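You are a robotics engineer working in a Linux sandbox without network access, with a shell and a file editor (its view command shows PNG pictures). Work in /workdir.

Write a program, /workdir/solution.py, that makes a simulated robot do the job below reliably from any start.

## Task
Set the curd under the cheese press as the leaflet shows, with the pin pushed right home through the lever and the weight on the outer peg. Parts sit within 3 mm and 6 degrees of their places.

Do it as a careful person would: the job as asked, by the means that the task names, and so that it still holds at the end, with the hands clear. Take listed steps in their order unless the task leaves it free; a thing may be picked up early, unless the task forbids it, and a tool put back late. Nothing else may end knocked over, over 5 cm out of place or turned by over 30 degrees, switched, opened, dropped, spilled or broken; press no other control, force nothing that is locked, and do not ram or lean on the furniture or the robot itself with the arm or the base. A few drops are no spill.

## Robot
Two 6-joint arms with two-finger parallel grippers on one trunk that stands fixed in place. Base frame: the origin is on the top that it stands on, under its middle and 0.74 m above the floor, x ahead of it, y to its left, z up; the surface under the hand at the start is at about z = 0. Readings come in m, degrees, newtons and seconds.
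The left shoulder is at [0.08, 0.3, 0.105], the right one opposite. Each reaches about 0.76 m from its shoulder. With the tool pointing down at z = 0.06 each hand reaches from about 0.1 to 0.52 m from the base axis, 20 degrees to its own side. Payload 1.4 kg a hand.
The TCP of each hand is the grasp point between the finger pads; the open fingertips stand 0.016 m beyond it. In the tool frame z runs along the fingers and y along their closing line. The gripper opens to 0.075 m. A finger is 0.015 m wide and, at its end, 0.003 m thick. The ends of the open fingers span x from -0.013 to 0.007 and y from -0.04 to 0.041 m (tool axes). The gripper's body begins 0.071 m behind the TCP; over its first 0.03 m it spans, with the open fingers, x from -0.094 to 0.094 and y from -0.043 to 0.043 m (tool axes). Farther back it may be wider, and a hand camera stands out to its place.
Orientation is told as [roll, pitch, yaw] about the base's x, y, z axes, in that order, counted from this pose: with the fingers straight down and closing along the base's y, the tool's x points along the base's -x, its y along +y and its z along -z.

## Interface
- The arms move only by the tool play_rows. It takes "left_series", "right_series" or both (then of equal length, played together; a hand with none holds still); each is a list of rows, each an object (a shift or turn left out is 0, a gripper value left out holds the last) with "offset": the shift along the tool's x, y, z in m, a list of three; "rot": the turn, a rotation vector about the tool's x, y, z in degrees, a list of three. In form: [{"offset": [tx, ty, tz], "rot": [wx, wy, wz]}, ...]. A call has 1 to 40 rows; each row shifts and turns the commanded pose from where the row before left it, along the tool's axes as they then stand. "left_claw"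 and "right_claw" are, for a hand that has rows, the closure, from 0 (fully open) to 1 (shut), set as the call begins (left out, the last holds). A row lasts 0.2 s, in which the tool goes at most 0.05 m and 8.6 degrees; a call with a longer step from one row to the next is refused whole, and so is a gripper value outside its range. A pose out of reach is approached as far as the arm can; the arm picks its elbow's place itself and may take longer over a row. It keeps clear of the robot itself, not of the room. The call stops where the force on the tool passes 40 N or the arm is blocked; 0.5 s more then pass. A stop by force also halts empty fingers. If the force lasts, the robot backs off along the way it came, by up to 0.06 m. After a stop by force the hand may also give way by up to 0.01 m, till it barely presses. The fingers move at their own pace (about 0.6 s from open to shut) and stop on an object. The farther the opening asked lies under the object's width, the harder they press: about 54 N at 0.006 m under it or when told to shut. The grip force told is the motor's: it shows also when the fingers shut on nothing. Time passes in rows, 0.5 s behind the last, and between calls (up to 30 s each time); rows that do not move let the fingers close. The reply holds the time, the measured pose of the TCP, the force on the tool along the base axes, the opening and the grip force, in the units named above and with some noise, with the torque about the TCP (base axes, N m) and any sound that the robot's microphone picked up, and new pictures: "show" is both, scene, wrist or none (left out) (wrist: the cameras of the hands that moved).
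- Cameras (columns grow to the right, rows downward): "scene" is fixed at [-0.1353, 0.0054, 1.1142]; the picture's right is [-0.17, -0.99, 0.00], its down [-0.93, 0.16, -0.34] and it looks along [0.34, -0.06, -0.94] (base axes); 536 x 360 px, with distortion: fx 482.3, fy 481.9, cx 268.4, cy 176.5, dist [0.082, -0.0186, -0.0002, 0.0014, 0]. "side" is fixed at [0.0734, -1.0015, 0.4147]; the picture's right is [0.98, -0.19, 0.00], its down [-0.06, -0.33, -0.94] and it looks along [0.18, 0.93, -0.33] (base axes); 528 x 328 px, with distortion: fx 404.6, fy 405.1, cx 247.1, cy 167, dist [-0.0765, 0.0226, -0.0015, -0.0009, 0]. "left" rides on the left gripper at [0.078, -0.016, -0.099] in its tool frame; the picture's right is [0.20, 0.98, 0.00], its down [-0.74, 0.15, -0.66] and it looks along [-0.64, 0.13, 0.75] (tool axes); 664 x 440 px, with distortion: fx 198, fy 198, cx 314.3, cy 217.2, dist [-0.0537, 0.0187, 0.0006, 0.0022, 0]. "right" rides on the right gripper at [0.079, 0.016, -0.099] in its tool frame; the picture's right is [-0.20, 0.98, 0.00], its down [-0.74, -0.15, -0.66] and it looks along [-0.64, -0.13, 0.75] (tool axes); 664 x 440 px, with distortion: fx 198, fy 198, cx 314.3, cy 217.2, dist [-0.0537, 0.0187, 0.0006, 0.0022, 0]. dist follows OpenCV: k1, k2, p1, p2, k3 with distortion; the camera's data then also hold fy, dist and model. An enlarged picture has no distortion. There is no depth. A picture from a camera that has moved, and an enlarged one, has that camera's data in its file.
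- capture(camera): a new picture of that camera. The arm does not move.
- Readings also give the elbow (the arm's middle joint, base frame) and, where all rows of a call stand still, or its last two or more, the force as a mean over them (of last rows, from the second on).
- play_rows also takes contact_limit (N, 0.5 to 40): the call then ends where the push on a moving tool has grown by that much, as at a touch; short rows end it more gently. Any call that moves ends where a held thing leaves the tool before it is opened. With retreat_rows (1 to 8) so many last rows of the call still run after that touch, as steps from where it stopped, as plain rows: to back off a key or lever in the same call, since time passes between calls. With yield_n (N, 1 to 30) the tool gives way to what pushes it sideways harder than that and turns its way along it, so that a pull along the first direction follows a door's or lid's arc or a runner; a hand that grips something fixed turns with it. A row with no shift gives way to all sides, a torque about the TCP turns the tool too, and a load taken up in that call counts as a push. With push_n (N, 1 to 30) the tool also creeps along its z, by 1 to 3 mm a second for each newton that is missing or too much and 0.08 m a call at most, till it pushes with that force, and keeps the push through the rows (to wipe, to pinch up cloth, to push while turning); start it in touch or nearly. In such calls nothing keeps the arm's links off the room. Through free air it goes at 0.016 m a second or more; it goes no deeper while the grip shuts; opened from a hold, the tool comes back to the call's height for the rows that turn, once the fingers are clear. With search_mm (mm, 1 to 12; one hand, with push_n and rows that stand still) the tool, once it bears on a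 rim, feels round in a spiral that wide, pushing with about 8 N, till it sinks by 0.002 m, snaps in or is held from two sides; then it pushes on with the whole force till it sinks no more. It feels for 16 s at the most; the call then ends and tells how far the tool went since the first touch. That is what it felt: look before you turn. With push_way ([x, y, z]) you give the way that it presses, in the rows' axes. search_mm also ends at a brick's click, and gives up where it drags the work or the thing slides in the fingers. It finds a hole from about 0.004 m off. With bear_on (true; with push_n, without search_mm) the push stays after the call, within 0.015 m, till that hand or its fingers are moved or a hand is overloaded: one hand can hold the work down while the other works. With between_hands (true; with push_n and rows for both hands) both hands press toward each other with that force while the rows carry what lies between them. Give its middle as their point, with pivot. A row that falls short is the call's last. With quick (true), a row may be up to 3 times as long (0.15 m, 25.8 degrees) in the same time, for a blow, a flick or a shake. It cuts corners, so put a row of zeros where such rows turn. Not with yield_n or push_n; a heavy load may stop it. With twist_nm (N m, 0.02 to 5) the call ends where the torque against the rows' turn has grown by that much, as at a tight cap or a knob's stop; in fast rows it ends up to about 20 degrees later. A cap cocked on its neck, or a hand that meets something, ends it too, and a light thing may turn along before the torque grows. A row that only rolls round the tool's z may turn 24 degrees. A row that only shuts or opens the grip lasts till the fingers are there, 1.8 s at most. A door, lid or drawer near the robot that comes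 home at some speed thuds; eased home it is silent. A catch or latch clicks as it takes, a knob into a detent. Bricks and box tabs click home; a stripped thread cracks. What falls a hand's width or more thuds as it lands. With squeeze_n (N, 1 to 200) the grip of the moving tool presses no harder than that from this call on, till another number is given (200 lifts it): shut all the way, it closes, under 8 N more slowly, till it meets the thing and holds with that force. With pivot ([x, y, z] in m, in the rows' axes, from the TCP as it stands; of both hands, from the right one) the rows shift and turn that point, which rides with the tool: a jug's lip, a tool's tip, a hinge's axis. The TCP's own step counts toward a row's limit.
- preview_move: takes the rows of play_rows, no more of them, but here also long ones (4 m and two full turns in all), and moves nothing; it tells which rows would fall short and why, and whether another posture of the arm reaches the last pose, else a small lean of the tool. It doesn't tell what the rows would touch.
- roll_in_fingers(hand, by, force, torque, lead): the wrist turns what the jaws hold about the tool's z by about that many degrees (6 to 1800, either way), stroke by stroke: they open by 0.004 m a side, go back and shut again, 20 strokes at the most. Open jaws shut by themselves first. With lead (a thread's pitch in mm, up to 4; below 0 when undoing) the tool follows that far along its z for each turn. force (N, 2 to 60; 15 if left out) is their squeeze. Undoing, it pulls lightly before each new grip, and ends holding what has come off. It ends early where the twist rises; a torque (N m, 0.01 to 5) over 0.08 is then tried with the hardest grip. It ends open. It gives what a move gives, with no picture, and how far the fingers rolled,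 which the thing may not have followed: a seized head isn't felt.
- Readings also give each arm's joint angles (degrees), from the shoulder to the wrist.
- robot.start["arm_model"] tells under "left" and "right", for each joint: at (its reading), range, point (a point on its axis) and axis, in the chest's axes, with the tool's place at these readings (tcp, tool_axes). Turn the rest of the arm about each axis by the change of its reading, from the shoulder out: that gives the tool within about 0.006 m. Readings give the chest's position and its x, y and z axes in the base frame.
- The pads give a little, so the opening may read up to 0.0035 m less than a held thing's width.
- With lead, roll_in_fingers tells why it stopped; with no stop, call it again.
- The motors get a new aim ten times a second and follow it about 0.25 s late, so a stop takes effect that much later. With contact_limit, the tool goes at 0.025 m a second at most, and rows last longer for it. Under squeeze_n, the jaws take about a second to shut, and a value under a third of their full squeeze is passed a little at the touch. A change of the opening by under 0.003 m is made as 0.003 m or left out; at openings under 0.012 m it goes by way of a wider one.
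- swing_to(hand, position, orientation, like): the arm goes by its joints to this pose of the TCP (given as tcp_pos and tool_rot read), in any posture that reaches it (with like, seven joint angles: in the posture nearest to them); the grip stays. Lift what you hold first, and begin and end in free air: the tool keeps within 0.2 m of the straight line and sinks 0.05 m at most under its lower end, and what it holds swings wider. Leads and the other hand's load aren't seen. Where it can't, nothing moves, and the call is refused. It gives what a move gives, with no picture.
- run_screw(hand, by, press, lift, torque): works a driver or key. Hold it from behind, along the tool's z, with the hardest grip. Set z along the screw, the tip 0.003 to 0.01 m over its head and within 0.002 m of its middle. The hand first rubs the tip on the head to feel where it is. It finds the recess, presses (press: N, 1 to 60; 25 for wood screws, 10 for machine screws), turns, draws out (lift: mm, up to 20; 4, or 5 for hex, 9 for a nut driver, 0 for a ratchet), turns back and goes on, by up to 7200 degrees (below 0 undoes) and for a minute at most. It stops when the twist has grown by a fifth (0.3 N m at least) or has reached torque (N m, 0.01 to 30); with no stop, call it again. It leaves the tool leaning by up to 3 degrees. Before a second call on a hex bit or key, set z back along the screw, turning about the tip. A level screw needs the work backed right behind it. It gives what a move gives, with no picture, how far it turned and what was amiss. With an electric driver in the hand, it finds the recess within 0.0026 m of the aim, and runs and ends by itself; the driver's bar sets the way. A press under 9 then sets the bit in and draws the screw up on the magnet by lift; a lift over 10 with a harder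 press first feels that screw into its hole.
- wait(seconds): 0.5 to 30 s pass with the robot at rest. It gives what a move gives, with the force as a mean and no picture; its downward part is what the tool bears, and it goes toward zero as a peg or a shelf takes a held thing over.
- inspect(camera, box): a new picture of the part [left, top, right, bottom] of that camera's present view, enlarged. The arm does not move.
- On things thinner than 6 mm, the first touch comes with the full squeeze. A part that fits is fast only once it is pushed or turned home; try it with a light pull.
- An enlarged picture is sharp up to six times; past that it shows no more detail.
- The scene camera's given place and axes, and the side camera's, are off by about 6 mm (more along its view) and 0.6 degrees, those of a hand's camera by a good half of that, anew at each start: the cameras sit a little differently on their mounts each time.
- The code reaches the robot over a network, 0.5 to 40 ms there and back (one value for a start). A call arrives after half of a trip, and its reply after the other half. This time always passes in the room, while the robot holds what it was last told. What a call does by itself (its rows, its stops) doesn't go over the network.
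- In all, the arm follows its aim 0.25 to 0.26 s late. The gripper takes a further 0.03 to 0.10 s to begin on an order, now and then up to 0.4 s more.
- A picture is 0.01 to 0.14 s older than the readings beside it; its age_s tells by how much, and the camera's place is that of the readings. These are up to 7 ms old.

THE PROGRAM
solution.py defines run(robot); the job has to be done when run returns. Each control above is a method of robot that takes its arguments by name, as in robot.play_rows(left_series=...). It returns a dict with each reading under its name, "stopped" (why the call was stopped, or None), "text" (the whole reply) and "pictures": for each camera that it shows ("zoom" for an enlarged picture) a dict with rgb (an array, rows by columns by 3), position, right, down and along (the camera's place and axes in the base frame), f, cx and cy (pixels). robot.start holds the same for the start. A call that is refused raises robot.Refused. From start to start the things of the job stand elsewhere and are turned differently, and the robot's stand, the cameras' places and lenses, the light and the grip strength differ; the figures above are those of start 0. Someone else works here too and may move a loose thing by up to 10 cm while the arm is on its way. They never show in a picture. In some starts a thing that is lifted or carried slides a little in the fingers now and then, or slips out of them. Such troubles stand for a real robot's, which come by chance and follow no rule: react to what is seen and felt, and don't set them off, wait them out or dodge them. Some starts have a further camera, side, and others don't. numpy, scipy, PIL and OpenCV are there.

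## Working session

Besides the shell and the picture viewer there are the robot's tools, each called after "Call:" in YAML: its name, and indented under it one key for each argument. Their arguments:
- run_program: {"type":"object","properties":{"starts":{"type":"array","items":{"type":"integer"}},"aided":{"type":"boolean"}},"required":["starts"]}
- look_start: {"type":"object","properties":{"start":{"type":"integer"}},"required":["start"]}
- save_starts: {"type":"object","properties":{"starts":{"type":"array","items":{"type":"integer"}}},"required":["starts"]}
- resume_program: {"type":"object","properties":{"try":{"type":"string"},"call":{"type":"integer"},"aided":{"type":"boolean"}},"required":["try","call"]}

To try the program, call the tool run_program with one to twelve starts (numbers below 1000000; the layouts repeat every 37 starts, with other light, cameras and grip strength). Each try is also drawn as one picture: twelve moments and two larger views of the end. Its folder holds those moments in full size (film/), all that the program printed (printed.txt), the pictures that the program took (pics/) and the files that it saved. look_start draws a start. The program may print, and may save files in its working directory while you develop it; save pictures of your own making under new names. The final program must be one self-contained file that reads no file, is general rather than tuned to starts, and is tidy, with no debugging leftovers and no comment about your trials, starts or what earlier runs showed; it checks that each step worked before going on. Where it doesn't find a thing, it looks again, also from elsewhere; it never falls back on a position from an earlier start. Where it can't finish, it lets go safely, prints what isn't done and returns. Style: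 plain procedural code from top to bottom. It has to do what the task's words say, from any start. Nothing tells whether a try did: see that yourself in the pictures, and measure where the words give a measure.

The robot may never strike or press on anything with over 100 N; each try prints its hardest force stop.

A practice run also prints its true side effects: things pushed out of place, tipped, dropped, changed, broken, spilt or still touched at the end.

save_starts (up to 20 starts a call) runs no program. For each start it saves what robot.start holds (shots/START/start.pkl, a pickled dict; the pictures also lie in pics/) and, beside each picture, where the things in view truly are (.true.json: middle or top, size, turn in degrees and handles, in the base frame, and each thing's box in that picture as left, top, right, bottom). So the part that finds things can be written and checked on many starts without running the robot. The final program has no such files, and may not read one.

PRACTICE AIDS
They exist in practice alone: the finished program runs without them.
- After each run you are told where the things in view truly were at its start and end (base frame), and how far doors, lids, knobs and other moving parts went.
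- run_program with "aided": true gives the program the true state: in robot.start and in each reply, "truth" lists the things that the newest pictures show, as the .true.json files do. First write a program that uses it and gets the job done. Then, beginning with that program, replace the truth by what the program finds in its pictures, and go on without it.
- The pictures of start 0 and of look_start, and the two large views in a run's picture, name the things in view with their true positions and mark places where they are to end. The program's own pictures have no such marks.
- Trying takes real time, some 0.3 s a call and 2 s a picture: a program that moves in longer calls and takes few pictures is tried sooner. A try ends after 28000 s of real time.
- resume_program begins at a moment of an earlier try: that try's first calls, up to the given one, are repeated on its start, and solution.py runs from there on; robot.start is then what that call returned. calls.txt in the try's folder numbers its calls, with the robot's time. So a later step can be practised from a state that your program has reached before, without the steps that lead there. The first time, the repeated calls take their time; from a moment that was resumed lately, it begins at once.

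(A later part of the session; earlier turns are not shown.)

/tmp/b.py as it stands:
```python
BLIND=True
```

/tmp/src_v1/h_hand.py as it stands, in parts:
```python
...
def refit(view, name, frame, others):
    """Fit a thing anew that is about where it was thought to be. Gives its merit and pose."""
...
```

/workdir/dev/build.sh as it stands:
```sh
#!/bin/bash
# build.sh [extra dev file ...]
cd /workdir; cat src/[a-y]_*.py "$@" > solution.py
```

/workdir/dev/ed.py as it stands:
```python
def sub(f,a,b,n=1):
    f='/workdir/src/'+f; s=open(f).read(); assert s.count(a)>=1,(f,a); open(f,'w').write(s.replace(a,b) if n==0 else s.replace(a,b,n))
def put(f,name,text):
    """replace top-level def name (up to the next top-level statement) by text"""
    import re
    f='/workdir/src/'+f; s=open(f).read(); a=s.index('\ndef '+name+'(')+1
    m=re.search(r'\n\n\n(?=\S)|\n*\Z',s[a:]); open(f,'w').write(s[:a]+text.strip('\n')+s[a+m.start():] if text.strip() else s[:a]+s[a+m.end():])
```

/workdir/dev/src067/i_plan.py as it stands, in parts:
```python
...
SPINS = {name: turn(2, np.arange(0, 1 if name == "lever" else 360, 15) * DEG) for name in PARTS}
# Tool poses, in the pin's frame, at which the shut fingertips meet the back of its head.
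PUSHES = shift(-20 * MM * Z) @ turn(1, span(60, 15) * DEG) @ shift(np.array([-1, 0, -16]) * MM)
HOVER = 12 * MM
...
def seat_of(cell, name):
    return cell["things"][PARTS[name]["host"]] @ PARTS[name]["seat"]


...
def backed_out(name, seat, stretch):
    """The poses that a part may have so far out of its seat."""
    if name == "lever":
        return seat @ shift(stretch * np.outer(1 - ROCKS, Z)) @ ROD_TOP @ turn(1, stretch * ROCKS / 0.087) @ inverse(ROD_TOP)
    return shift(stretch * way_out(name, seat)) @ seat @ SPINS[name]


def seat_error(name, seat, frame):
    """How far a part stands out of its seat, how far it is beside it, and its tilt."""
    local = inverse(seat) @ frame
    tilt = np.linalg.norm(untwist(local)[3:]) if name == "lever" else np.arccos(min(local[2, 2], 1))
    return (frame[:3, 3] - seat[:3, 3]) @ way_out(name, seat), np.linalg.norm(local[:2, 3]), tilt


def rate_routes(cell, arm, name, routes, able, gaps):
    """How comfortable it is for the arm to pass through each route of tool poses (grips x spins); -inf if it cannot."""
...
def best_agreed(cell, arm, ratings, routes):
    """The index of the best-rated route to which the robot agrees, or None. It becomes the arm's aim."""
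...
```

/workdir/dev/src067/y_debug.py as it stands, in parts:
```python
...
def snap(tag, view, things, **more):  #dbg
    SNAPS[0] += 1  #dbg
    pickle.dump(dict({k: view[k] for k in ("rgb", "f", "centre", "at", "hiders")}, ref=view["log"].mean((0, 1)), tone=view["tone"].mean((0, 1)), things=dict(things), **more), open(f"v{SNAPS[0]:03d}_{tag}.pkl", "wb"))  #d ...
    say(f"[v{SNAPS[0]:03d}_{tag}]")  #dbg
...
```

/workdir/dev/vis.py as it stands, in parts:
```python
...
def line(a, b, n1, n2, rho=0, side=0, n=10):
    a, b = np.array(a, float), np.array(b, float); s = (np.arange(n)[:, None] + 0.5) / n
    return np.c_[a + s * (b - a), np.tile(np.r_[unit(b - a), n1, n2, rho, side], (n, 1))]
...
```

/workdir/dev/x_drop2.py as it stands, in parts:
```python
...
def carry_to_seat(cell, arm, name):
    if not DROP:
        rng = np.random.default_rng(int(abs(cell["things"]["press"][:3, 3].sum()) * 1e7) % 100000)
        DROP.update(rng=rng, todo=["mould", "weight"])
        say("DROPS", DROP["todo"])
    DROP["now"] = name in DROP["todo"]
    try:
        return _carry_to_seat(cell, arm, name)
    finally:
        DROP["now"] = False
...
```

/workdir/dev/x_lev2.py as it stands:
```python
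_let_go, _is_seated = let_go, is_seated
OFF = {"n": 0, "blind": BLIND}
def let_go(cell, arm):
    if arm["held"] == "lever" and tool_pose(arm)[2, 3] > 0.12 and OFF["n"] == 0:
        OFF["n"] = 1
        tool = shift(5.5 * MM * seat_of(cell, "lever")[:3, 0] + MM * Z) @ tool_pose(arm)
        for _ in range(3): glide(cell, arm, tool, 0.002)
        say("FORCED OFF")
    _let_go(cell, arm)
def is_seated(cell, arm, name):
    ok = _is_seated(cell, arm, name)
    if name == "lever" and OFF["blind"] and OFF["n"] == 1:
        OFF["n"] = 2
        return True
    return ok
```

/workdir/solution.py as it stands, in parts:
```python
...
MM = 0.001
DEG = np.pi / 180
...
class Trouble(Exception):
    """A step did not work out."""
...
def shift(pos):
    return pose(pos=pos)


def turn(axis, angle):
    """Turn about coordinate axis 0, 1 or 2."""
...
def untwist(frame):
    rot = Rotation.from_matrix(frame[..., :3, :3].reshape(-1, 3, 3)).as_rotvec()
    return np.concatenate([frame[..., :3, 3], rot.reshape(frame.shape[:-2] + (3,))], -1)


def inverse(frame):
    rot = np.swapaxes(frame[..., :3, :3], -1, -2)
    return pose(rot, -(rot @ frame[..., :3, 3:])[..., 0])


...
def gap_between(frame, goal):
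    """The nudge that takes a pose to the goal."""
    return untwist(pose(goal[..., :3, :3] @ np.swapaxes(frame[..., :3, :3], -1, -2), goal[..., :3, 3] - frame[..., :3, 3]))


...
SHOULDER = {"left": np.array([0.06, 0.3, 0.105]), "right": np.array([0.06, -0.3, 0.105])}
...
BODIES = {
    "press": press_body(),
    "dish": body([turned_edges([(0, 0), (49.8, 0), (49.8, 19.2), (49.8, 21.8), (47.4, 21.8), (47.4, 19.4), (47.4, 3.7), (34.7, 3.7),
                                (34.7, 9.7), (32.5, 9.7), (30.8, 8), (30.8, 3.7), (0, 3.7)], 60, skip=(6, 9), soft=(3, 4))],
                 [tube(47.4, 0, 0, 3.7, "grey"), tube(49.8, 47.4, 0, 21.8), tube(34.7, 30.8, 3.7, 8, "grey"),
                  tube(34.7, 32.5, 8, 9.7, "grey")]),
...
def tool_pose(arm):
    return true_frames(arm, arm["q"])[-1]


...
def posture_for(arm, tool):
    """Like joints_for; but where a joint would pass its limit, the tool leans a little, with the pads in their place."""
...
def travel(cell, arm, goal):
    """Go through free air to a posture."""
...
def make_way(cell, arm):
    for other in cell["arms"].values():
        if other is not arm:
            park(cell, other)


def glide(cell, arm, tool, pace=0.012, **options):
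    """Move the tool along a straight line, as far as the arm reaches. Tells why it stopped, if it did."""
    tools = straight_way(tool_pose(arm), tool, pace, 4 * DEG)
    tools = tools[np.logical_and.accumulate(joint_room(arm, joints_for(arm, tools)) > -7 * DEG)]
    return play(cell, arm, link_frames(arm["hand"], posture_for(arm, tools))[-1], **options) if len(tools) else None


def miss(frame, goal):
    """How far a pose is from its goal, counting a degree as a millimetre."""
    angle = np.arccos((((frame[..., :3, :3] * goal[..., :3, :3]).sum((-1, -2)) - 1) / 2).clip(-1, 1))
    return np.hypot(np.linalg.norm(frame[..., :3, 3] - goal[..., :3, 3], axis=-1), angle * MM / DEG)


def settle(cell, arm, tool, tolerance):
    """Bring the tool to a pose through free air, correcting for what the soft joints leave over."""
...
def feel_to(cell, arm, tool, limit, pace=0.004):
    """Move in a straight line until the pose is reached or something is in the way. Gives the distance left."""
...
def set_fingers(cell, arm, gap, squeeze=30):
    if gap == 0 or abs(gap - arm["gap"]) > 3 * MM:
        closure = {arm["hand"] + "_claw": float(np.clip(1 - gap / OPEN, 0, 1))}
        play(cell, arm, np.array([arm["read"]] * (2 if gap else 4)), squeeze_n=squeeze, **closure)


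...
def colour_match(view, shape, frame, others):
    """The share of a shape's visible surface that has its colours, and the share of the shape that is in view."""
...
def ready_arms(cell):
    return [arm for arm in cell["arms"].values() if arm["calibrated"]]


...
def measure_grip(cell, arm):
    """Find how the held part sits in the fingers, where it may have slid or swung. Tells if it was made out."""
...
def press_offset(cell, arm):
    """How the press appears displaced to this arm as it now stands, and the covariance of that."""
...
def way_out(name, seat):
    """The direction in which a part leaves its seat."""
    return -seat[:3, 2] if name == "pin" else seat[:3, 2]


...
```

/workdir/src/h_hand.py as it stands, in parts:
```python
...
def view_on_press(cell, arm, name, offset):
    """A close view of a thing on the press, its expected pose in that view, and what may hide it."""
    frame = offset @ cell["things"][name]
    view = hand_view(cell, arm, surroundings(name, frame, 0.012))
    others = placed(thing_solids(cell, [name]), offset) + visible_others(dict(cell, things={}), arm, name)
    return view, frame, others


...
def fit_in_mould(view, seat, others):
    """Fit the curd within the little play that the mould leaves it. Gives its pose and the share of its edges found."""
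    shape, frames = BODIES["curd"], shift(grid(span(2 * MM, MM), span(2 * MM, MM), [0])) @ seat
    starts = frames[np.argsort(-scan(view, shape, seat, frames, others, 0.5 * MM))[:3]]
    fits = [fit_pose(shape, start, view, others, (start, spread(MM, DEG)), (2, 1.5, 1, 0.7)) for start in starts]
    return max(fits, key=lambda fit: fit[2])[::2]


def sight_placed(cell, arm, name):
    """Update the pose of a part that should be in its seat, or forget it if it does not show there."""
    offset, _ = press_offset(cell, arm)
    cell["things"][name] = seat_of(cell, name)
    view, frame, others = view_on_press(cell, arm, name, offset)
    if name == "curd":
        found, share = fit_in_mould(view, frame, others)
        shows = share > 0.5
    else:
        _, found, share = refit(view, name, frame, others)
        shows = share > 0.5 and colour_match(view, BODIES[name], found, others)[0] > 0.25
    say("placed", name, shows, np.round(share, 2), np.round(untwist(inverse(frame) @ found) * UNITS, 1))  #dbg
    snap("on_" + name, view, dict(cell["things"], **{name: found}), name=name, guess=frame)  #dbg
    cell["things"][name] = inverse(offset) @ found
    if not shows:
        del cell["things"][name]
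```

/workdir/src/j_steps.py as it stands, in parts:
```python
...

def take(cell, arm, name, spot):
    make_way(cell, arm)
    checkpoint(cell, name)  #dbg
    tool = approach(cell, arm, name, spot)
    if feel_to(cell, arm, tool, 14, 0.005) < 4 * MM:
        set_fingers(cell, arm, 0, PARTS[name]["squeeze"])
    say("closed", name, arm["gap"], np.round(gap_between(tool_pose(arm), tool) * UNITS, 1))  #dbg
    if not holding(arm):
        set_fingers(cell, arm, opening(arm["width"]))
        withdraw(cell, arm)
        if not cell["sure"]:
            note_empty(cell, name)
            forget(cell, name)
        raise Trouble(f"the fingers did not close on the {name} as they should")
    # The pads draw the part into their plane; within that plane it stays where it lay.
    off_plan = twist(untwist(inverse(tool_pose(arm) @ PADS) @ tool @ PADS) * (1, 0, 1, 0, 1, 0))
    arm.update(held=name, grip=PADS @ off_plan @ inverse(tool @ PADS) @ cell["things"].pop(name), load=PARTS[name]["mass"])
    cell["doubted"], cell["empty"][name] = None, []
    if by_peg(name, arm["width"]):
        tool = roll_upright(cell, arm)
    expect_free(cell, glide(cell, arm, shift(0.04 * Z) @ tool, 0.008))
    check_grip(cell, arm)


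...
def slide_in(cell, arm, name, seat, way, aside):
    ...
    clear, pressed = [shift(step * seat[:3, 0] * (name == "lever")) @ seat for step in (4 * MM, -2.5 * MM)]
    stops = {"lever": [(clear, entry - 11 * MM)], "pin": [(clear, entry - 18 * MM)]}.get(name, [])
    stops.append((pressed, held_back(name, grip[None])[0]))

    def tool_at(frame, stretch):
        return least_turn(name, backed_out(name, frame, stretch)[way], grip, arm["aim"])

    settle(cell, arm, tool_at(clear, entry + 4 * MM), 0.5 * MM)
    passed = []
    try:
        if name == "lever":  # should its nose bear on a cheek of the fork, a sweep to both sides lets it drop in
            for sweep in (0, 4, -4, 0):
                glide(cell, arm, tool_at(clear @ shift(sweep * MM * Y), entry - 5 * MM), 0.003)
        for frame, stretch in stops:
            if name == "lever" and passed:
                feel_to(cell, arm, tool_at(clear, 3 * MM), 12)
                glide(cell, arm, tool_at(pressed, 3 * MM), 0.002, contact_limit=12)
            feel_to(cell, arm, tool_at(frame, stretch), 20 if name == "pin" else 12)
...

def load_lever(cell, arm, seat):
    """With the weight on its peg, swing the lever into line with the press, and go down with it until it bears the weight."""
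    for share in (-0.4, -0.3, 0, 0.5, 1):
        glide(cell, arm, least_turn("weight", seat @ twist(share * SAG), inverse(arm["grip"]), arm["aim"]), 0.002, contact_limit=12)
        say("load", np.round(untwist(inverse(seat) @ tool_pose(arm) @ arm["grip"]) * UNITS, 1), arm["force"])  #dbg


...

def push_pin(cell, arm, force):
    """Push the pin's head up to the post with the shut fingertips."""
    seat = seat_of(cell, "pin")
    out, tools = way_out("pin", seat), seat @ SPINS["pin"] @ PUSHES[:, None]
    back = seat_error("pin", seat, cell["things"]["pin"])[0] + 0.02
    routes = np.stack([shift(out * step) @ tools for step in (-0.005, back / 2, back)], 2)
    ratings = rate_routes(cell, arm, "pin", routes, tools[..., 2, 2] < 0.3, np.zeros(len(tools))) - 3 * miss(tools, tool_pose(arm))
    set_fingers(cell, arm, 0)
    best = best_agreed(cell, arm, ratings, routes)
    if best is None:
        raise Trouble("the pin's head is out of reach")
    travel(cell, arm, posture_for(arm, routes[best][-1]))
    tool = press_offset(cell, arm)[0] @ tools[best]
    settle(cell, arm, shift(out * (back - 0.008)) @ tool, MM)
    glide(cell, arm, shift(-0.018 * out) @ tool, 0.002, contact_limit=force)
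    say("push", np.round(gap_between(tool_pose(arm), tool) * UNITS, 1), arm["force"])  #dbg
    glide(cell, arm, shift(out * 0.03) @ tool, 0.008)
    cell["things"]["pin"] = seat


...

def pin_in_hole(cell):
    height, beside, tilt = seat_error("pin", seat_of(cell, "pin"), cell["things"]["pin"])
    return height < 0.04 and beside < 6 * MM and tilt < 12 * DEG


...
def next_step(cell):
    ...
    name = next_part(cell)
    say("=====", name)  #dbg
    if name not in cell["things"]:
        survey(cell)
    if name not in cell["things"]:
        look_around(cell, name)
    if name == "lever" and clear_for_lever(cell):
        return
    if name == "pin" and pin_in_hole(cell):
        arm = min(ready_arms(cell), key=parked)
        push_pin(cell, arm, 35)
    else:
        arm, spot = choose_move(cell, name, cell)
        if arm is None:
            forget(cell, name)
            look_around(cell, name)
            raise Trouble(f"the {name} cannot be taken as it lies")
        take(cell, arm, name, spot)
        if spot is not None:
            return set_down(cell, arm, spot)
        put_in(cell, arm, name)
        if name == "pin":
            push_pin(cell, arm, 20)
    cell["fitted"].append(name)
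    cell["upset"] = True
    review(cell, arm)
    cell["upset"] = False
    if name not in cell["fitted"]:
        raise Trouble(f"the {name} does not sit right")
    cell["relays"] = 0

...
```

```bash
cd /workdir/dev; python - <<'E'
from ed import *
sub('i_plan.py','''# Tool poses, in the pin's frame, at which the shut fingertips meet the back of its head.
PUSHES = shift(-20 * MM * Z) @ turn(1,''','''# The faces by which parts are pushed home, with z along the push, and tool poses at which the shut fingertips meet such a face.
PUSHED_AT = {"pin": shift(-20 * MM * Z), "lever": shift(230 * MM * X) @ turn(1, -90 * DEG)}
PUSHES = turn(1,''')
sub('j_steps.py','def push_pin(','def push_home(')
put('j_steps.py','push_home','''
def push_home(cell, arm, name, force):
    """With the shut fingertips, push the pin's head up to the post, or the lever up to the fork's back wall."""
    seat = seat_of(cell, name)
    face = seat @ PUSHED_AT[name]
    out, tools = -face[:3, 2], face @ SPINS["pin"] @ PUSHES[:, None]
    back = (cell["things"][name][:3, 3] - seat[:3, 3]) @ out + 0.02
    routes = np.stack([shift(out * step) @ tools for step in (-0.005, back / 2, back)], 2)
    ratings = rate_routes(cell, arm, name, routes, tools[..., 2, 2] < 0.3, np.zeros(len(tools))) - 3 * miss(tools, tool_pose(arm))
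    make_way(cell, arm)
    set_fingers(cell, arm, 0)
    best = best_agreed(cell, arm, ratings, routes)
    if best is None:
        raise Trouble(f"the {name} is out of reach for pushing it home")
    travel(cell, arm, posture_for(arm, routes[best][-1]))
    tool = press_offset(cell, arm)[0] @ tools[best]
    settle(cell, arm, shift(out * (back - 0.008)) @ tool, MM)
    glide(cell, arm, shift(-0.018 * out) @ tool, 0.002, contact_limit=force)
    say("push", name, np.round(gap_between(tool_pose(arm), tool) * UNITS, 1), arm["force"])  #dbg
    glide(cell, arm, shift(out * (back + 0.005)) @ tool, 0.008)
    cell["things"][name] = seat


def drive_pin(cell, arm, force):
    """Push the pin right home. If it has not got through the lever, the lever's hole is first brought into line."""
    if seat_error("pin", seat_of(cell, "pin"), cell["things"]["pin"])[0] > 0.02:
        end = (seat_of(cell, "lever") @ PUSHED_AT["lever"])[:3, 3]
        push_home(cell, min(ready_arms(cell), key=lambda pusher: np.linalg.norm(end - SHOULDER[pusher["hand"]])), "lever", 12)
    push_home(cell, arm, "pin", force)
''')
sub('j_steps.py','push_pin(cell, arm, 35)','drive_pin(cell, arm, 35)')
sub('j_steps.py','push_pin(cell, arm, 20)','drive_pin(cell, arm, 20)')
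s=open('/workdir/src/j_steps.py').read()
a=s.index("    passed = []\n"); b=s.index("def load_lever")
s=s[:a]+'''    passed = 0
    try:
        if name == "lever":  # should its nose bear on a cheek of the fork, a sweep to both sides lets it drop in
            for sweep in (0, 4, -4, 0):
                glide(cell, arm, tool_at(clear @ shift(sweep * MM * Y), entry - 5 * MM), 0.003)
        for frame, stretch in stops:
            if name == "lever" and passed:
                feel_to(cell, arm, tool_at(clear, 3 * MM), 12)
                glide(cell, arm, tool_at(pressed, 3 * MM), 0.002, contact_limit=12)
            feel_to(cell, arm, tool_at(frame, stretch), 20 if name == "pin" else 12)
            measure_grip(cell, arm)
            height, beside, tilt = seat_error(name, backed_out(name, frame, stretch)[way], tool_pose(arm) @ arm["grip"])
            say("inside", name, np.round([height * 1000, beside * 1000, tilt / DEG], 1))  #dbg
            if not (height < {"curd": 9, "pin": 12}.get(name, 4.5) * MM and beside < 8 * MM and tilt < 8 * DEG):
                break
            passed += 1
    finally:
        if passed < (1 if name == "pin" else len(stops)):
            glide(cell, arm, tool_at(clear, entry + HOVER), 0.008)
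    if name == "pin" and passed == 1:  # held up at the lever, it may be wedged: it is eased straight and left in its hole
        settle_softly = [glide(cell, arm, tool_at(*stops[0]), 0.003) for _ in range(2)]
        measure_grip(cell, arm)
    if name == "lever" and passed == 2:  # it is bedded down, so that it does not drop and bounce off the wall when let go
        glide(cell, arm, shift(-3 * MM * Z) @ tool_at(seat @ shift(-MM * X), 0), 0.002, contact_limit=8)
        say("bedded", np.round(gap_between(seat, tool_pose(arm) @ arm["grip"]) * UNITS, 1), arm["force"])  #dbg
    return passed >= (1 if name == "pin" else len(stops))


'''+s[b:]
s=s.replace('''        settle_softly = [glide(cell, arm, tool_at(*stops[0]), 0.003) for _ in range(2)]
''','''        glide(cell, arm, tool_at(*stops[0]), 0.003)
''')
s=s.replace("    passed = 0\n",'''    passed, needed = 0, 1 if name == "pin" else len(stops)\n''').replace('''passed < (1 if name == "pin" else len(stops))''',"passed < needed").replace('''passed >= (1 if name == "pin" else len(stops))''',"passed >= needed")
open('/workdir/src/j_steps.py','w').write(s)
E
cd ..; dev/build.sh /tmp/b.py dev/x_lev2.py; echo "RESUME='068_start302/cp398*'" >> solution.py; python -c "import ast;ast.parse(open('solution.py').read())"
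```

```text
(no output)
```

Call:
resume_program:
  try: "068_start302"
  call: 398
  aided: true

```text
start 302: the program ran to its end; ended at 3188 s after 999 calls; force stops 0; side effects: none; picture: runs/074_start302/film.png
truly, at the start (base frame, m): whey dish middle [0.449, 0.037, 0.011], turned -89.0 degrees; cheese mould middle [0.13, 0.085, 0.035], turned 124.0 degrees; cheese curd middle [0.357, 0.29, 0.031], turned -113.0 degrees; wooden follower middle [0.128, -0.117, 0.018], turned 20.0 degrees; push rod middle [0.498, -0.229, 0.022], turned 50.0 degrees; press lever middle [0.426, -0.384, 0.035], turned -87.0 degrees; pivot pin middle [0.271, -0.228, 0.01], turned 117.0 degrees; iron weight middle [0.258, -0.461, 0.023], turned -45.0 degrees; curd slate middle [0.377, 0.308, 0.004], turned -119.0 degrees; pin rest middle [0.35, -0.275, 0.014], turned -90.0 degrees; lever rest middle [0.442, -0.398, 0.007], turned -83.0 degrees; rod rest middle [0.255, -0.365, 0.01], turned -90.0 degrees; ripening cheese middle [0.65, -0.415, 0.034], turned -90.0 degrees; ripening cheese middle [0.65, -0.49, 0.034], turned -90.0 degrees; ripening slats middle [0.65, -0.49, 0.007], turned -90.0 degrees; leaflet middle [0.643, 0.052, 0.133], turned -88.0 degrees
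truly, at the end (base frame, m): whey dish middle [0.3, -0.034, 0.031], turned -57.0 degrees; cheese mould middle [0.3, -0.035, 0.059], turned 109.0 degrees; wooden follower middle [0.3, -0.035, 0.09], turned -10.0 degrees; push rod middle [0.3, -0.035, 0.116], turned 138.0 degrees; press lever middle [0.301, -0.052, 0.158], turned -90.0 degrees; pivot pin middle [0.274, 0.055, 0.148], turned -85.0 degrees; iron weight middle [0.258, -0.461, 0.023], turned -45.0 degrees
Trouble: the pin does not sit right
Trouble: the pin is not where it was
Trouble: the pin cannot be taken as it lies
Trouble: the pin is not where it was
Trouble: the pin is nowhere to be seen
Trouble: the pin is not where it was
Trouble: the pin cannot be taken as planned
Trouble: the pin is not where it was
Trouble: the pin is nowhere to be seen
Trouble: the pin is nowhere to be seen
Trouble: the pin cannot be taken as planned
Trouble: the pin is not where it was
Trouble: the pin is not where it was
Trouble: the pin is not where it was
Not done: pin, weight
```

```bash
cd /workdir; cp dev/solution067.py solution.py; d=$(ls -d runs/*start302 | tail -1); grep -v "^\[v\|^settle\|^press\|^look\|^plan" $d/log.txt | awk '/FORCED/{p=1} /^inside pin/{q=1} /===== weight/{exit} p&&(q||!/TRUE/)' | grep -v "TRUE \(cheese\|wooden\|whey\|push\|iron\|ripen\)" | cut -c1-130 | head -60
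```

```text
FORCED OFF
placed lever True 0.68 [ 5.8  1.  -1.2  0.1 -0.2 -0.6]
seated lever [-1.2  5.9  0.7]
===== pin
choose pin [-inf 5.35] 6.85 right None
checkpoint 451 pin
feel [-0.2 -0.2 -1.9  0.3 -0.2 -0.1] [0.7 0.1 2.4]
closed pin 0.0185 [ 0.3 -0.2 -1.6  0.  -0.4 -0. ]
grip pin 0.85 0.85 [-0.2  0.2  1.  -0.1 -2.9  0.1] 0.0185
grip pin 0.78 0.78 [ 0.9  0.1 -1.2 -0.1  2.1  0.3] 0.0185
grip pin 0.85 0.85 [-0.1 -0.1  0.2 -0.   0.2  0.1] 0.0185
feel [ 2.7  0.4  1.5  0.  -0.7  0. ] [-4.7  2.6  4. ]
feel [ 2.5  0.5  1.6  0.3 -0.7 -0.3] [-6.7 -7.5 -1.1]
grip pin 0.77 0.77 [-0.2 -0.   0.2  0.   0.  -0. ] 0.0185
inside pin [2.9 2.1 0.7]
TRUE pivot pin [260, 55, 146] 28
feel [25.4  1.5 10.8  0.8 -7.4 -2.9] [-17.4  -2.9   8.6]
TRUE pivot pin [260, 55, 145] 28
feel [22.8  3.6 11.   1.4 -7.  -2.9] [-27.5  -3.7  14.2]
feel [18.3  4.1 12.1  1.8 -5.6 -2.5] [-32.9 -11.2  10.7]
grip pin 0.25 0.56 [-3.5 -0.1 -3.5  0.   9.9  0. ] 0.0187
inside pin [23.4 10.5  4.1]
TRUE pivot pin [260, 55, 146] 28
grip pin 0.67 0.66 [-0.8  0.3 -1.9 -0.  -0.1  0.2] 0.0187
TRUE press lever [300, -58, 158] 0
TRUE press lever [301, -52, 158] 1
push lever [-0.5  3.7  2.2  5.8  0.5  2.7] [ -2.9 -11.    0.5]
TRUE press lever [300, -52, 158] 0
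TRUE pivot pin [260, 55, 145] 35
push pin [ 32.4   5.1   1.    0.2 -10.8  -4.7] [-2.  -0.4  5. ]
placed pin False 0.33 [ -5.2   5.6 -11.4  -6.3   5.4   0. ]
placed pin False 0.58 [11.4  0.3  1.  -0.1 -1.1 -0. ]
placed lever True 0.72 [-1.7  2.9 -2.  -0.3 -0.3 -1.4]
seated lever [-2.   3.3  1.5]
TROUBLE the pin does not sit right 
placed pin False 0.52 [-0.4 15.3 -2.2 -0.2 -6.6 -0. ]
placed pin False 0.57 [10.8  1.4 12.2  8.  -6.7  0.1]
placed lever True 0.68 [-1.1  2.3 -1.9  0.1 -0.2 -1. ]
seated lever [-1.9  2.5  1.1]
===== pin
  leaning pin 0 0.43
survey {'leaflet': 0.9, 'cheeses': 0.72, 'dish': 0.9, 'curd': 0.93, 'lever': 0.78, 'follower': 0.89, 'pin': 0.43, 'slate': 0.94, '
choose pin [-inf -inf] 4.44 left [ 178.  144.   10.  104.   38. -104.]
checkpoint 548 pin
  leaning pin 0 0.0
search near pin 0
TROUBLE the pin is not where it was 
placed pin False 0.61 [-15.3   6.6  -0.2  -0.1   6.6   0. ]
placed pin False 0.54 [10.9 -0.6  1.6 -8.8 -0.7  0. ]
placed lever True 0.66 [-1.   2.5 -2.3  0.3 -0.5 -1.3]
seated lever [-2.3  2.7  1.4]
===== pin
  leaning pin 0 0.15
survey {'leaflet': 0.89, 'cheeses': 0.73, 'dish': 0.9, 'curd': 0.93, 'lever': 0.78, 'follower': 0.89, 'pin': 0.15, 'slate': 0.93, 
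TEXT 577 play_rows ["left hand out of reach, approached as far as the arm can: row 8 (row 8: the arm can't take that pose from thi
  leaning pin 0 0.35
search near pin 0.35
  leaning pin 0 0.27
closer pin 0.28 [276. -77.  45.]
  leaning pin 0 0.12
```

```bash
cd /workdir/dev; python - <<'E'
from ed import *
put('h_hand.py','sight_placed','''
def sight_placed(cell, arm, name):
    """Update the pose of a part that should be in its seat, or forget it if it does not show there. The pin may stand far out."""
    offset, seat = press_offset(cell, arm)[0], seat_of(cell, name)
    for standing_out in (0, 0.016, 0.032) if name == "pin" else (0,):
        cell["things"][name] = shift(standing_out * way_out(name, seat)) @ seat
        view, frame, others = view_on_press(cell, arm, name, offset)
        if name == "curd":
            found, share = fit_in_mould(view, frame, others)
            shows = share > 0.5
        else:
            _, found, share = refit(view, name, frame, others)
            shows = share > 0.5 and colour_match(view, BODIES[name], found, others)[0] > 0.25
        say("placed", name, shows, np.round(share, 2), np.round(untwist(inverse(frame) @ found) * UNITS, 1))  #dbg
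        snap("on_" + name, view, dict(cell["things"], **{name: found}), name=name, guess=frame)  #dbg
        if shows:
            cell["things"][name] = inverse(offset) @ found
            return
    del cell["things"][name]
''')
E
cd ..; dev/build.sh /tmp/b.py dev/x_lev2.py; echo "RESUME='068_start302/cp398*'" >> solution.py; python -c "import ast;ast.parse(open('solution.py').read())"
```

```text
(no output)
```

Call:
resume_program:
  try: "068_start302"
  call: 398
  aided: true

```text
start 302: the program ran to its end; ended at 1179 s after 231 calls; force stops 0; side effects: none; picture: runs/075_start302/film.png
truly, at the start (base frame, m): whey dish middle [0.449, 0.037, 0.011], turned -89.0 degrees; cheese mould middle [0.13, 0.085, 0.035], turned 124.0 degrees; cheese curd middle [0.357, 0.29, 0.031], turned -113.0 degrees; wooden follower middle [0.128, -0.117, 0.018], turned 20.0 degrees; push rod middle [0.498, -0.229, 0.022], turned 50.0 degrees; press lever middle [0.426, -0.384, 0.035], turned -87.0 degrees; pivot pin middle [0.271, -0.228, 0.01], turned 117.0 degrees; iron weight middle [0.258, -0.461, 0.023], turned -45.0 degrees; curd slate middle [0.377, 0.308, 0.004], turned -119.0 degrees; pin rest middle [0.35, -0.275, 0.014], turned -90.0 degrees; lever rest middle [0.442, -0.398, 0.007], turned -83.0 degrees; rod rest middle [0.255, -0.365, 0.01], turned -90.0 degrees; ripening cheese middle [0.65, -0.415, 0.034], turned -90.0 degrees; ripening cheese middle [0.65, -0.49, 0.034], turned -90.0 degrees; ripening slats middle [0.65, -0.49, 0.007], turned -90.0 degrees; leaflet middle [0.643, 0.052, 0.133], turned -88.0 degrees
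truly, at the end (base frame, m): whey dish middle [0.3, -0.034, 0.031], turned -57.0 degrees; cheese mould middle [0.3, -0.035, 0.059], turned 109.0 degrees; wooden follower middle [0.3, -0.035, 0.09], turned -10.0 degrees; push rod middle [0.3, -0.036, 0.116], turned 138.0 degrees; press lever middle [0.3, -0.053, 0.158], turned -90.0 degrees; pivot pin middle [0.292, 0.055, 0.15], turned -90.0 degrees; iron weight middle [0.3, -0.157, 0.182], turned 44.0 degrees
Trouble: the pin does not sit right
The curd is under the press.
```

```bash
cd /workdir; cp dev/solution067.py solution.py; d=$(ls -d runs/*start302 | tail -1); grep -v "^\[v\|^settle\|^press\|^look\|^plan\|^grip" $d/log.txt | awk '/FORCED/{p=1} /^inside pin/{q=1} /===== weight/{exit} p&&(q||!/TRUE/)' | grep -v "TRUE \(cheese\|wooden\|whey\|push\|iron\|ripen\)" | cut -c1-110 | sed -n '9,50p'
```

```text
closed pin 0.0187 [0.2 0.7 0.6 0.  0.1 0. ]
feel [ 2.1  0.5  1.6 -0.2 -0.3  0.3] [-2.7 -2.1  2.6]
feel [ 1.3  0.6  1.7 -0.  -0.4 -0.2] [-5.2 -4.7  0. ]
inside pin [1.6 2.  0.8]
TRUE press lever [301, -59, 158] 0
TRUE pivot pin [260, 58, 146] 57
feel [28.4 -6.4  8.8  0.5 -6.  -6.2] [-0.6 -0.3  3. ]
feel [28.4 -6.4  8.8  0.1 -6.  -6.1] [-1.2 -1.1  1.3]
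inside pin [30.4  8.6  2.3]
TRUE pivot pin [258, 56, 148] 56
TRUE pivot pin [258, 56, 145] 51
TRUE press lever [300, -58, 158] 0
TRUE press lever [301, -53, 158] 2
push lever [-0.6  4.1  3.7  6.   1.   2.5] [ -2.3 -11.    1.5]
TRUE press lever [300, -52, 158] 0
TRUE pivot pin [258, 56, 143] 58
push pin [30.7  4.7  4.1  0.4 -9.7 -4.4] [-0.5  0.   2.9]
placed pin False 0.41 [ -1.2 -11.2  -8.7   7.6  -0.4  -0. ]
placed pin False 0.47 [ 15.   -5.6 -13.8   5.3  -5.3  -0. ]
placed pin True 0.61 [ 7.8  2.6 -0.3  7.2 -6.7  0. ]
seated pin [32.3  8.2  9.8]
placed pin False 0.69 [11.3 13.6  0.8 -0.2 -1.4 -0. ]
placed pin True 0.52 [ -0.3   7.4 -12.7   1.1  -1.9  -0. ]
seated pin [28.7  7.4  2.2]
placed lever True 0.74 [-1.5  2.7 -1.9  0.1 -0.3 -1.4]
seated lever [-1.9  3.1  1.4]
TROUBLE the pin does not sit right 
===== pin
choose pin [4.87 5.09] 6.59 right None
checkpoint 528 pin
feel [-0.5  2.4 -1.5 -0.2  0.4  0.4] [-0.7 -0.5  2.3]
feel [-0.7 -0.9  0.4 -0.1  0.   0.2] [-1.2 -4.7 -2. ]
TRUE pivot pin [257, 56, 143] 59
closed pin 0.0187 [ 0.3 -1.   0.4  0.1  0.1  0. ]
TRUE pivot pin [252, 52, 158] 50
TRUE pivot pin [236, 58, 187] 51
TRUE pivot pin [234, 53, 159] 50
TRUE pivot pin [234, 53, 158] 50
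TRUE pivot pin [238, 54, 151] 50
TRUE pivot pin [239, 55, 155] 50
TRUE pivot pin [240, 54, 155] 49
TRUE pivot pin [257, 54, 151] 49
```

```bash
cd /workdir/dev; python - <<'E'
from ed import *
put('j_steps.py','pin_in_hole','')
sub('j_steps.py','''def take(cell, arm, name, spot):''','''def pin_in_hole(cell, droop):
    height, beside, tilt = seat_error("pin", seat_of(cell, "pin"), cell["things"]["pin"])
    return height < 0.04 and beside < droop and tilt < 15 * DEG


def take(cell, arm, name, spot):''')
sub('j_steps.py','''    # The pads draw the part into their plane''','''    lift = 0.04 * (way_out(name, seat_of(cell, name)) if name == "pin" and pin_in_hole(cell, 0.014) else Z)
    # The pads draw the part into their plane''')
sub('j_steps.py',"shift(0.04 * Z) @ tool, 0.008))","shift(lift) @ tool, 0.008))")
sub('j_steps.py','''name == "pin" and pin_in_hole(cell):''','''name == "pin" and pin_in_hole(cell, 6 * MM):''')
E
cd ..; sed -i 's/todo=\["mould", "weight"\]/todo=["mould"]/' dev/x_drop2.py; dev/build.sh dev/x_drop2.py; echo "RESUME=''" >> solution.py; python -c "import ast;ast.parse(open('solution.py').read())"; grep -n "def clear_for_lever" -B6 src/j_steps.py
```

```text
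281-                    cell["things"][name] = seat
282-                return
283-        cell["doubted"] = cell["fitted"].pop()
284-        cell["lost at"] = seat[:3, 3] * (1, 1, 0)
285-
286-
287:def clear_for_lever(cell):
```

Call:
run_program:
  starts: [244,245,247,249,250,296,297,298]
  aided: true

```text
start 244: the program ran to its end; ended at 865 s after 622 calls; force stops 0; side effects: none; picture: runs/076_start244/film.png
truly, at the start (base frame, m): whey dish middle [0.417, 0.623, 0.011], turned 7.0 degrees; cheese mould middle [0.442, 0.25, 0.035], turned -27.0 degrees; cheese curd middle [0.078, 0.482, 0.024], turned 98.0 degrees; wooden follower middle [0.167, 0.14, 0.018], turned -97.0 degrees; push rod middle [0.179, 0.059, 0.022], turned 30.0 degrees; press lever middle [0.554, 0.001, 0.021], turned -72.0 degrees; pivot pin middle [0.292, 0.141, 0.01], turned 63.0 degrees; iron weight middle [0.331, -0.063, 0.023], turned -115.0 degrees; pin rest middle [0.35, 0.075, 0.014], turned -90.0 degrees; leaflet middle [0.611, 0.451, 0.133], turned -87.0 degrees; ripening cheese middle [0.655, -0.235, 0.034], turned -93.0 degrees; ripening cheese middle [0.659, -0.16, 0.034], turned -93.0 degrees; ripening slats middle [0.659, -0.16, 0.007], turned -93.0 degrees; lever rest middle [0.445, 0.0, 0.007], turned -90.0 degrees; rod rest middle [0.255, -0.015, 0.01], turned -90.0 degrees; ripening cheese middle [0.663, -0.085, 0.034], turned -93.0 degrees
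truly, at the end (base frame, m): whey dish middle [0.3, 0.315, 0.031], turned 33.0 degrees; cheese mould middle [0.3, 0.316, 0.059], turned -106.0 degrees; cheese curd middle [0.302, 0.316, 0.048], turned -4.0 degrees; wooden follower middle [0.301, 0.315, 0.09], turned -49.0 degrees; push rod middle [0.301, 0.316, 0.116], turned 30.0 degrees; press lever middle [0.3, 0.297, 0.158], turned -90.0 degrees; pivot pin middle [0.292, 0.405, 0.15], turned -89.0 degrees; iron weight middle [0.301, 0.193, 0.182], turned -86.0 degrees
Trouble: forced drop
Trouble: the rod is not where it was
Trouble: stopped in row 6 (left hand): the held thing left the tool; the commanded pose is now the measured one
Trouble: stopped in row 6 (left hand): the held thing left the tool; the commanded pose is now the measured one
The curd is under the press.

start 245: the program ran to its end; ended at 774 s after 544 calls; force stops 0; side effects: none; picture: runs/076_start245/film.png
truly, at the start (base frame, m): whey dish middle [0.258, 0.105, 0.011], turned -36.0 degrees; cheese mould middle [0.471, 0.092, 0.035], turned 128.0 degrees; cheese curd middle [0.238, 0.237, 0.031], turned -27.0 degrees; wooden follower middle [0.445, -0.163, 0.018], turned 150.0 degrees; push rod middle [0.164, -0.059, 0.022], turned 46.0 degrees; press lever middle [0.45, -0.408, 0.035], turned -101.0 degrees; pivot pin middle [0.234, -0.339, 0.01], turned -75.0 degrees; iron weight middle [0.337, -0.411, 0.023], turned 89.0 degrees; pin rest middle [0.3, -0.325, 0.014], turned -82.0 degrees; lever rest middle [0.45, -0.41, 0.007], turned -101.0 degrees; curd slate middle [0.251, 0.267, 0.004], turned -54.0 degrees; rod rest middle [0.255, -0.415, 0.01], turned -90.0 degrees; leaflet middle [0.639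, -0.11, 0.133], turned -91.0 degrees; ripening cheese middle [0.65, -0.465, 0.034], turned -90.0 degrees; ripening cheese middle [0.65, -0.54, 0.034], turned -90.0 degrees; ripening slats middle [0.65, -0.54, 0.007], turned -90.0 degrees
truly, at the end (base frame, m): whey dish middle [0.3, -0.084, 0.031], turned 41.0 degrees; cheese mould middle [0.301, -0.084, 0.059], turned 139.0 degrees; cheese curd middle [0.3, -0.085, 0.048], turned -56.0 degrees; wooden follower middle [0.301, -0.085, 0.09], turned -166.0 degrees; push rod middle [0.3, -0.085, 0.116], turned -25.0 degrees; press lever middle [0.3, -0.103, 0.158], turned -90.0 degrees; pivot pin middle [0.293, 0.005, 0.15], turned -89.0 degrees; iron weight middle [0.3, -0.206, 0.182], turned 133.0 degrees
Trouble: forced drop
Trouble: the rod is not where it was
The curd is under the press.

start 247: the program ran to its end; ended at 621 s after 455 calls; force stops 0; side effects: none; picture: runs/076_start247/film.png
truly, at the start (base frame, m): whey dish middle [0.137, 0.126, 0.011], turned -113.0 degrees; cheese mould middle [0.449, 0.046, 0.035], turned 61.0 degrees; cheese curd middle [0.409, 0.266, 0.028], turned 179.0 degrees; wooden follower middle [0.204, -0.169, 0.018], turned 10.0 degrees; push rod middle [0.339, -0.21, 0.022], turned -144.0 degrees; press lever middle [0.499, -0.367, 0.014], turned -120.0 degrees; pivot pin middle [0.395, -0.134, 0.01], turned -1.0 degrees; iron weight middle [0.363, -0.406, 0.023], turned 176.0 degrees; lever rest middle [0.436, -0.302, 0.007], turned -89.0 degrees; curd slate middle [0.4, 0.204, 0.004], turned -125.0 degrees; pin rest middle [0.45, -0.161, 0.014], turned -120.0 degrees; rod rest middle [0.255, -0.315, 0.01], turned -90.0 degrees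; ripening cheese middle [0.65, -0.365, 0.034], turned -90.0 degrees; ripening cheese middle [0.65, -0.44, 0.034], turned -90.0 degrees; ripening slats middle [0.65, -0.44, 0.007], turned -90.0 degrees; leaflet middle [0.637, 0.073, 0.133], turned -95.0 degrees
truly, at the end (base frame, m): whey dish middle [0.3, 0.016, 0.031], turned -113.0 degrees; cheese mould middle [0.3, 0.015, 0.059], turned 121.0 degrees; cheese curd middle [0.3, 0.016, 0.048], turned 147.0 degrees; wooden follower middle [0.299, 0.015, 0.09], turned 10.0 degrees; push rod middle [0.299, 0.015, 0.116], turned -99.0 degrees; press lever middle [0.301, -0.003, 0.158], turned -90.0 degrees; pivot pin middle [0.292, 0.105, 0.15], turned -89.0 degrees; iron weight middle [0.3, -0.107, 0.183], turned -123.0 degrees
Trouble: forced drop
The curd is under the press.

start 249: the program ran to its end; ended at 781 s after 569 calls; force stops 0; side effects: none; picture: runs/076_start249/film.png
truly, at the start (base frame, m): whey dish middle [0.408, 0.259, 0.011], turned -16.0 degrees; cheese mould middle [0.154, 0.216, 0.035], turned -162.0 degrees; cheese curd middle [0.275, 0.197, 0.024], turned 92.0 degrees; wooden follower middle [0.424, 0.059, 0.018], turned 110.0 degrees; push rod middle [0.204, -0.217, 0.022], turned -37.0 degrees; press lever middle [0.498, -0.314, 0.035], turned -60.0 degrees; pivot pin middle [0.381, -0.304, 0.01], turned -65.0 degrees; iron weight middle [0.243, -0.432, 0.023], turned -117.0 degrees; pin rest middle [0.35, -0.225, 0.014], turned -90.0 degrees; lever rest middle [0.499, -0.316, 0.007], turned -60.0 degrees; curd slate middle [0.275, 0.345, 0.004], turned -90.0 degrees; rod rest middle [0.255, -0.315, 0.01], turned -90.0 degrees; ripening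 cheese middle [0.65, -0.365, 0.034], turned -90.0 degrees; ripening cheese middle [0.65, -0.44, 0.034], turned -90.0 degrees; leaflet middle [0.646, 0.097, 0.133], turned -87.0 degrees; ripening slats middle [0.65, -0.44, 0.007], turned -90.0 degrees
truly, at the end (base frame, m): whey dish middle [0.3, 0.016, 0.031], turned -63.0 degrees; cheese mould middle [0.3, 0.015, 0.059], turned -154.0 degrees; cheese curd middle [0.298, 0.014, 0.048], turned -162.0 degrees; wooden follower middle [0.3, 0.016, 0.09], turned -132.0 degrees; push rod middle [0.3, 0.016, 0.116], turned -7.0 degrees; press lever middle [0.3, -0.003, 0.158], turned -90.0 degrees; pivot pin middle [0.293, 0.105, 0.15], turned -90.0 degrees; iron weight middle [0.3, -0.106, 0.182], turned -28.0 degrees
Trouble: forced drop
Trouble: stopped in row 6 (right hand): the held thing left the tool; the commanded pose is now the measured one
The curd is under the press.

start 250: the program ran to its end; ended at 728 s after 501 calls; force stops 0; side effects: none; picture: runs/076_start250/film.png
truly, at the start (base frame, m): whey dish middle [0.427, 0.168, 0.011], turned 39.0 degrees; cheese mould middle [0.24, 0.224, 0.035], turned 23.0 degrees; cheese curd middle [0.058, 0.143, 0.024], turned -53.0 degrees; wooden follower middle [0.479, -0.164, 0.018], turned -81.0 degrees; push rod middle [0.172, -0.111, 0.022], turned 142.0 degrees; press lever middle [0.516, -0.343, 0.014], turned -75.0 degrees; pivot pin middle [0.329, -0.165, 0.01], turned -135.0 degrees; iron weight middle [0.337, -0.338, 0.023], turned -93.0 degrees; pin rest middle [0.35, -0.225, 0.014], turned -90.0 degrees; lever rest middle [0.449, -0.368, 0.007], turned -60.0 degrees; curd slate middle [0.275, 0.345, 0.004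], turned -90.0 degrees; rod rest middle [0.255, -0.315, 0.01], turned -90.0 degrees; ripening cheese middle [0.65, -0.365, 0.034], turned -90.0 degrees; ripening cheese middle [0.65, -0.44, 0.034], turned -90.0 degrees; ripening slats middle [0.65, -0.44, 0.007], turned -90.0 degrees; ripening cheese middle [0.65, -0.515, 0.034], turned -90.0 degrees
truly, at the end (base frame, m): whey dish middle [0.3, 0.015, 0.031], turned -66.0 degrees; cheese mould middle [0.3, 0.016, 0.059], turned 162.0 degrees; cheese curd middle [0.3, 0.014, 0.048], turned -127.0 degrees; wooden follower middle [0.3, 0.016, 0.09], turned -21.0 degrees; push rod middle [0.3, 0.015, 0.116], turned 157.0 degrees; press lever middle [0.301, -0.003, 0.158], turned -90.0 degrees; pivot pin middle [0.292, 0.105, 0.15], turned 90.0 degrees; iron weight middle [0.3, -0.105, 0.182], turned -47.0 degrees
Trouble: forced drop
Trouble: the mould lies the other way round
The curd is under the press.

start 296: the program ran to its end; ended at 648 s after 486 calls; force stops 0; side effects: none; picture: runs/076_start296/film.png
truly, at the start (base frame, m): whey dish middle [0.366, 0.279, 0.011], turned 107.0 degrees; cheese mould middle [0.405, -0.037, 0.035], turned 160.0 degrees; cheese curd middle [0.247, 0.169, 0.031], turned 98.0 degrees; wooden follower middle [0.09, -0.454, 0.018], turned 125.0 degrees; push rod middle [0.137, -0.185, 0.022], turned -126.0 degrees; press lever middle [0.446, -0.326, 0.035], turned -69.0 degrees; pivot pin middle [0.318, -0.195, 0.01], turned -40.0 degrees; iron weight middle [0.284, -0.349, 0.023], turned -163.0 degrees; lever rest middle [0.447, -0.328, 0.007], turned -69.0 degrees; pin rest middle [0.3, -0.275, 0.014], turned -90.0 degrees; rod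 rest middle [0.205, -0.365, 0.01], turned -90.0 degrees; curd slate middle [0.208, 0.183, 0.004], turned -63.0 degrees; ripening cheese middle [0.6, -0.415, 0.034], turned -90.0 degrees; leaflet middle [0.589, 0.1, 0.133], turned -85.0 degrees; ripening cheese middle [0.6, -0.49, 0.034], turned -90.0 degrees; ripening slats middle [0.6, -0.49, 0.007], turned -90.0 degrees
truly, at the end (base frame, m): whey dish middle [0.251, -0.035, 0.031], turned 61.0 degrees; cheese mould middle [0.251, -0.035, 0.059], turned -122.0 degrees; cheese curd middle [0.251, -0.035, 0.048], turned 142.0 degrees; wooden follower middle [0.251, -0.035, 0.09], turned -26.0 degrees; push rod middle [0.251, -0.035, 0.116], turned 174.0 degrees; press lever middle [0.25, -0.053, 0.158], turned -90.0 degrees; pivot pin middle [0.242, 0.055, 0.15], turned -90.0 degrees; iron weight middle [0.251, -0.156, 0.182], turned -88.0 degrees
Trouble: forced drop
The curd is under the press.

start 297: the program ran to its end; ended at 664 s after 469 calls; force stops 0; side effects: none; picture: runs/076_start297/film.png
truly, at the start (base frame, m): whey dish middle [0.131, 0.133, 0.011], turned 6.0 degrees; cheese mould middle [0.154, -0.115, 0.035], turned -61.0 degrees; cheese curd middle [0.209, 0.368, 0.029], turned -110.0 degrees; wooden follower middle [0.158, -0.308, 0.018], turned 152.0 degrees; push rod middle [0.172, -0.003, 0.022], turned 17.0 degrees; press lever middle [0.461, -0.301, 0.035], turned -83.0 degrees; pivot pin middle [0.327, -0.314, 0.01], turned -24.0 degrees; iron weight middle [0.359, -0.448, 0.023], turned 143.0 degrees; lever rest middle [0.461, -0.304, 0.007], turned -83.0 degrees; pin rest middle [0.35, -0.225, 0.014], turned -90.0 degrees; rod rest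 middle [0.255, -0.315, 0.01], turned -90.0 degrees; curd slate middle [0.262, 0.363, 0.004], turned -90.0 degrees; ripening cheese middle [0.65, -0.365, 0.034], turned -90.0 degrees; ripening cheese middle [0.65, -0.44, 0.034], turned -90.0 degrees; ripening slats middle [0.65, -0.44, 0.007], turned -90.0 degrees; leaflet middle [0.612, 0.062, 0.133], turned -87.0 degrees
truly, at the end (base frame, m): whey dish middle [0.3, 0.015, 0.031], turned 4.0 degrees; cheese mould middle [0.3, 0.015, 0.059], turned 174.0 degrees; cheese curd middle [0.301, 0.014, 0.048], turned 95.0 degrees; wooden follower middle [0.3, 0.015, 0.09], turned 141.0 degrees; push rod middle [0.3, 0.015, 0.116], turned 3.0 degrees; press lever middle [0.3, -0.003, 0.158], turned -90.0 degrees; pivot pin middle [0.292, 0.105, 0.15], turned -90.0 degrees; iron weight middle [0.301, -0.107, 0.182], turned -143.0 degrees
Trouble: forced drop
Trouble: the mould cannot be taken as planned
Trouble: the mould lies the other way round
The curd is under the press.

start 298: the program ran to its end; ended at 738 s after 517 calls; force stops 0; side effects: none; picture: runs/076_start298/film.png
truly, at the start (base frame, m): whey dish middle [0.396, 0.253, 0.011], turned 70.0 degrees; cheese mould middle [0.346, 0.131, 0.035], turned 158.0 degrees; cheese curd middle [0.092, 0.104, 0.024], turned -61.0 degrees; wooden follower middle [0.152, -0.141, 0.018], turned 131.0 degrees; push rod middle [0.155, -0.489, 0.022], turned -29.0 degrees; press lever middle [0.556, -0.384, 0.026], turned 1.0 degrees; pivot pin middle [0.299, -0.32, 0.01], turned 1.0 degrees; iron weight middle [0.337, -0.528, 0.023], turned -130.0 degrees; pin rest middle [0.35, -0.325, 0.014], turned -90.0 degrees; curd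 slate middle [0.275, 0.245, 0.004], turned -90.0 degrees; lever rest middle [0.479, -0.417, 0.007], turned -84.0 degrees; rod rest middle [0.255, -0.415, 0.01], turned -90.0 degrees; leaflet middle [0.575, -0.065, 0.133], turned -101.0 degrees; ripening cheese middle [0.65, -0.465, 0.034], turned -90.0 degrees; ripening cheese middle [0.65, -0.54, 0.034], turned -90.0 degrees; ripening slats middle [0.65, -0.54, 0.007], turned -90.0 degrees
truly, at the end (base frame, m): whey dish middle [0.301, -0.084, 0.031], turned -4.0 degrees; cheese mould middle [0.3, -0.084, 0.059], turned -134.0 degrees; wooden follower middle [0.299, -0.085, 0.09], turned 86.0 degrees; push rod middle [0.299, -0.084, 0.116], turned 57.0 degrees; press lever middle [0.3, -0.103, 0.158], turned -90.0 degrees; pivot pin middle [0.292, 0.005, 0.15], turned -89.0 degrees; iron weight middle [0.301, -0.206, 0.182], turned -70.0 degrees
Trouble: forced drop
The curd is under the press.
```

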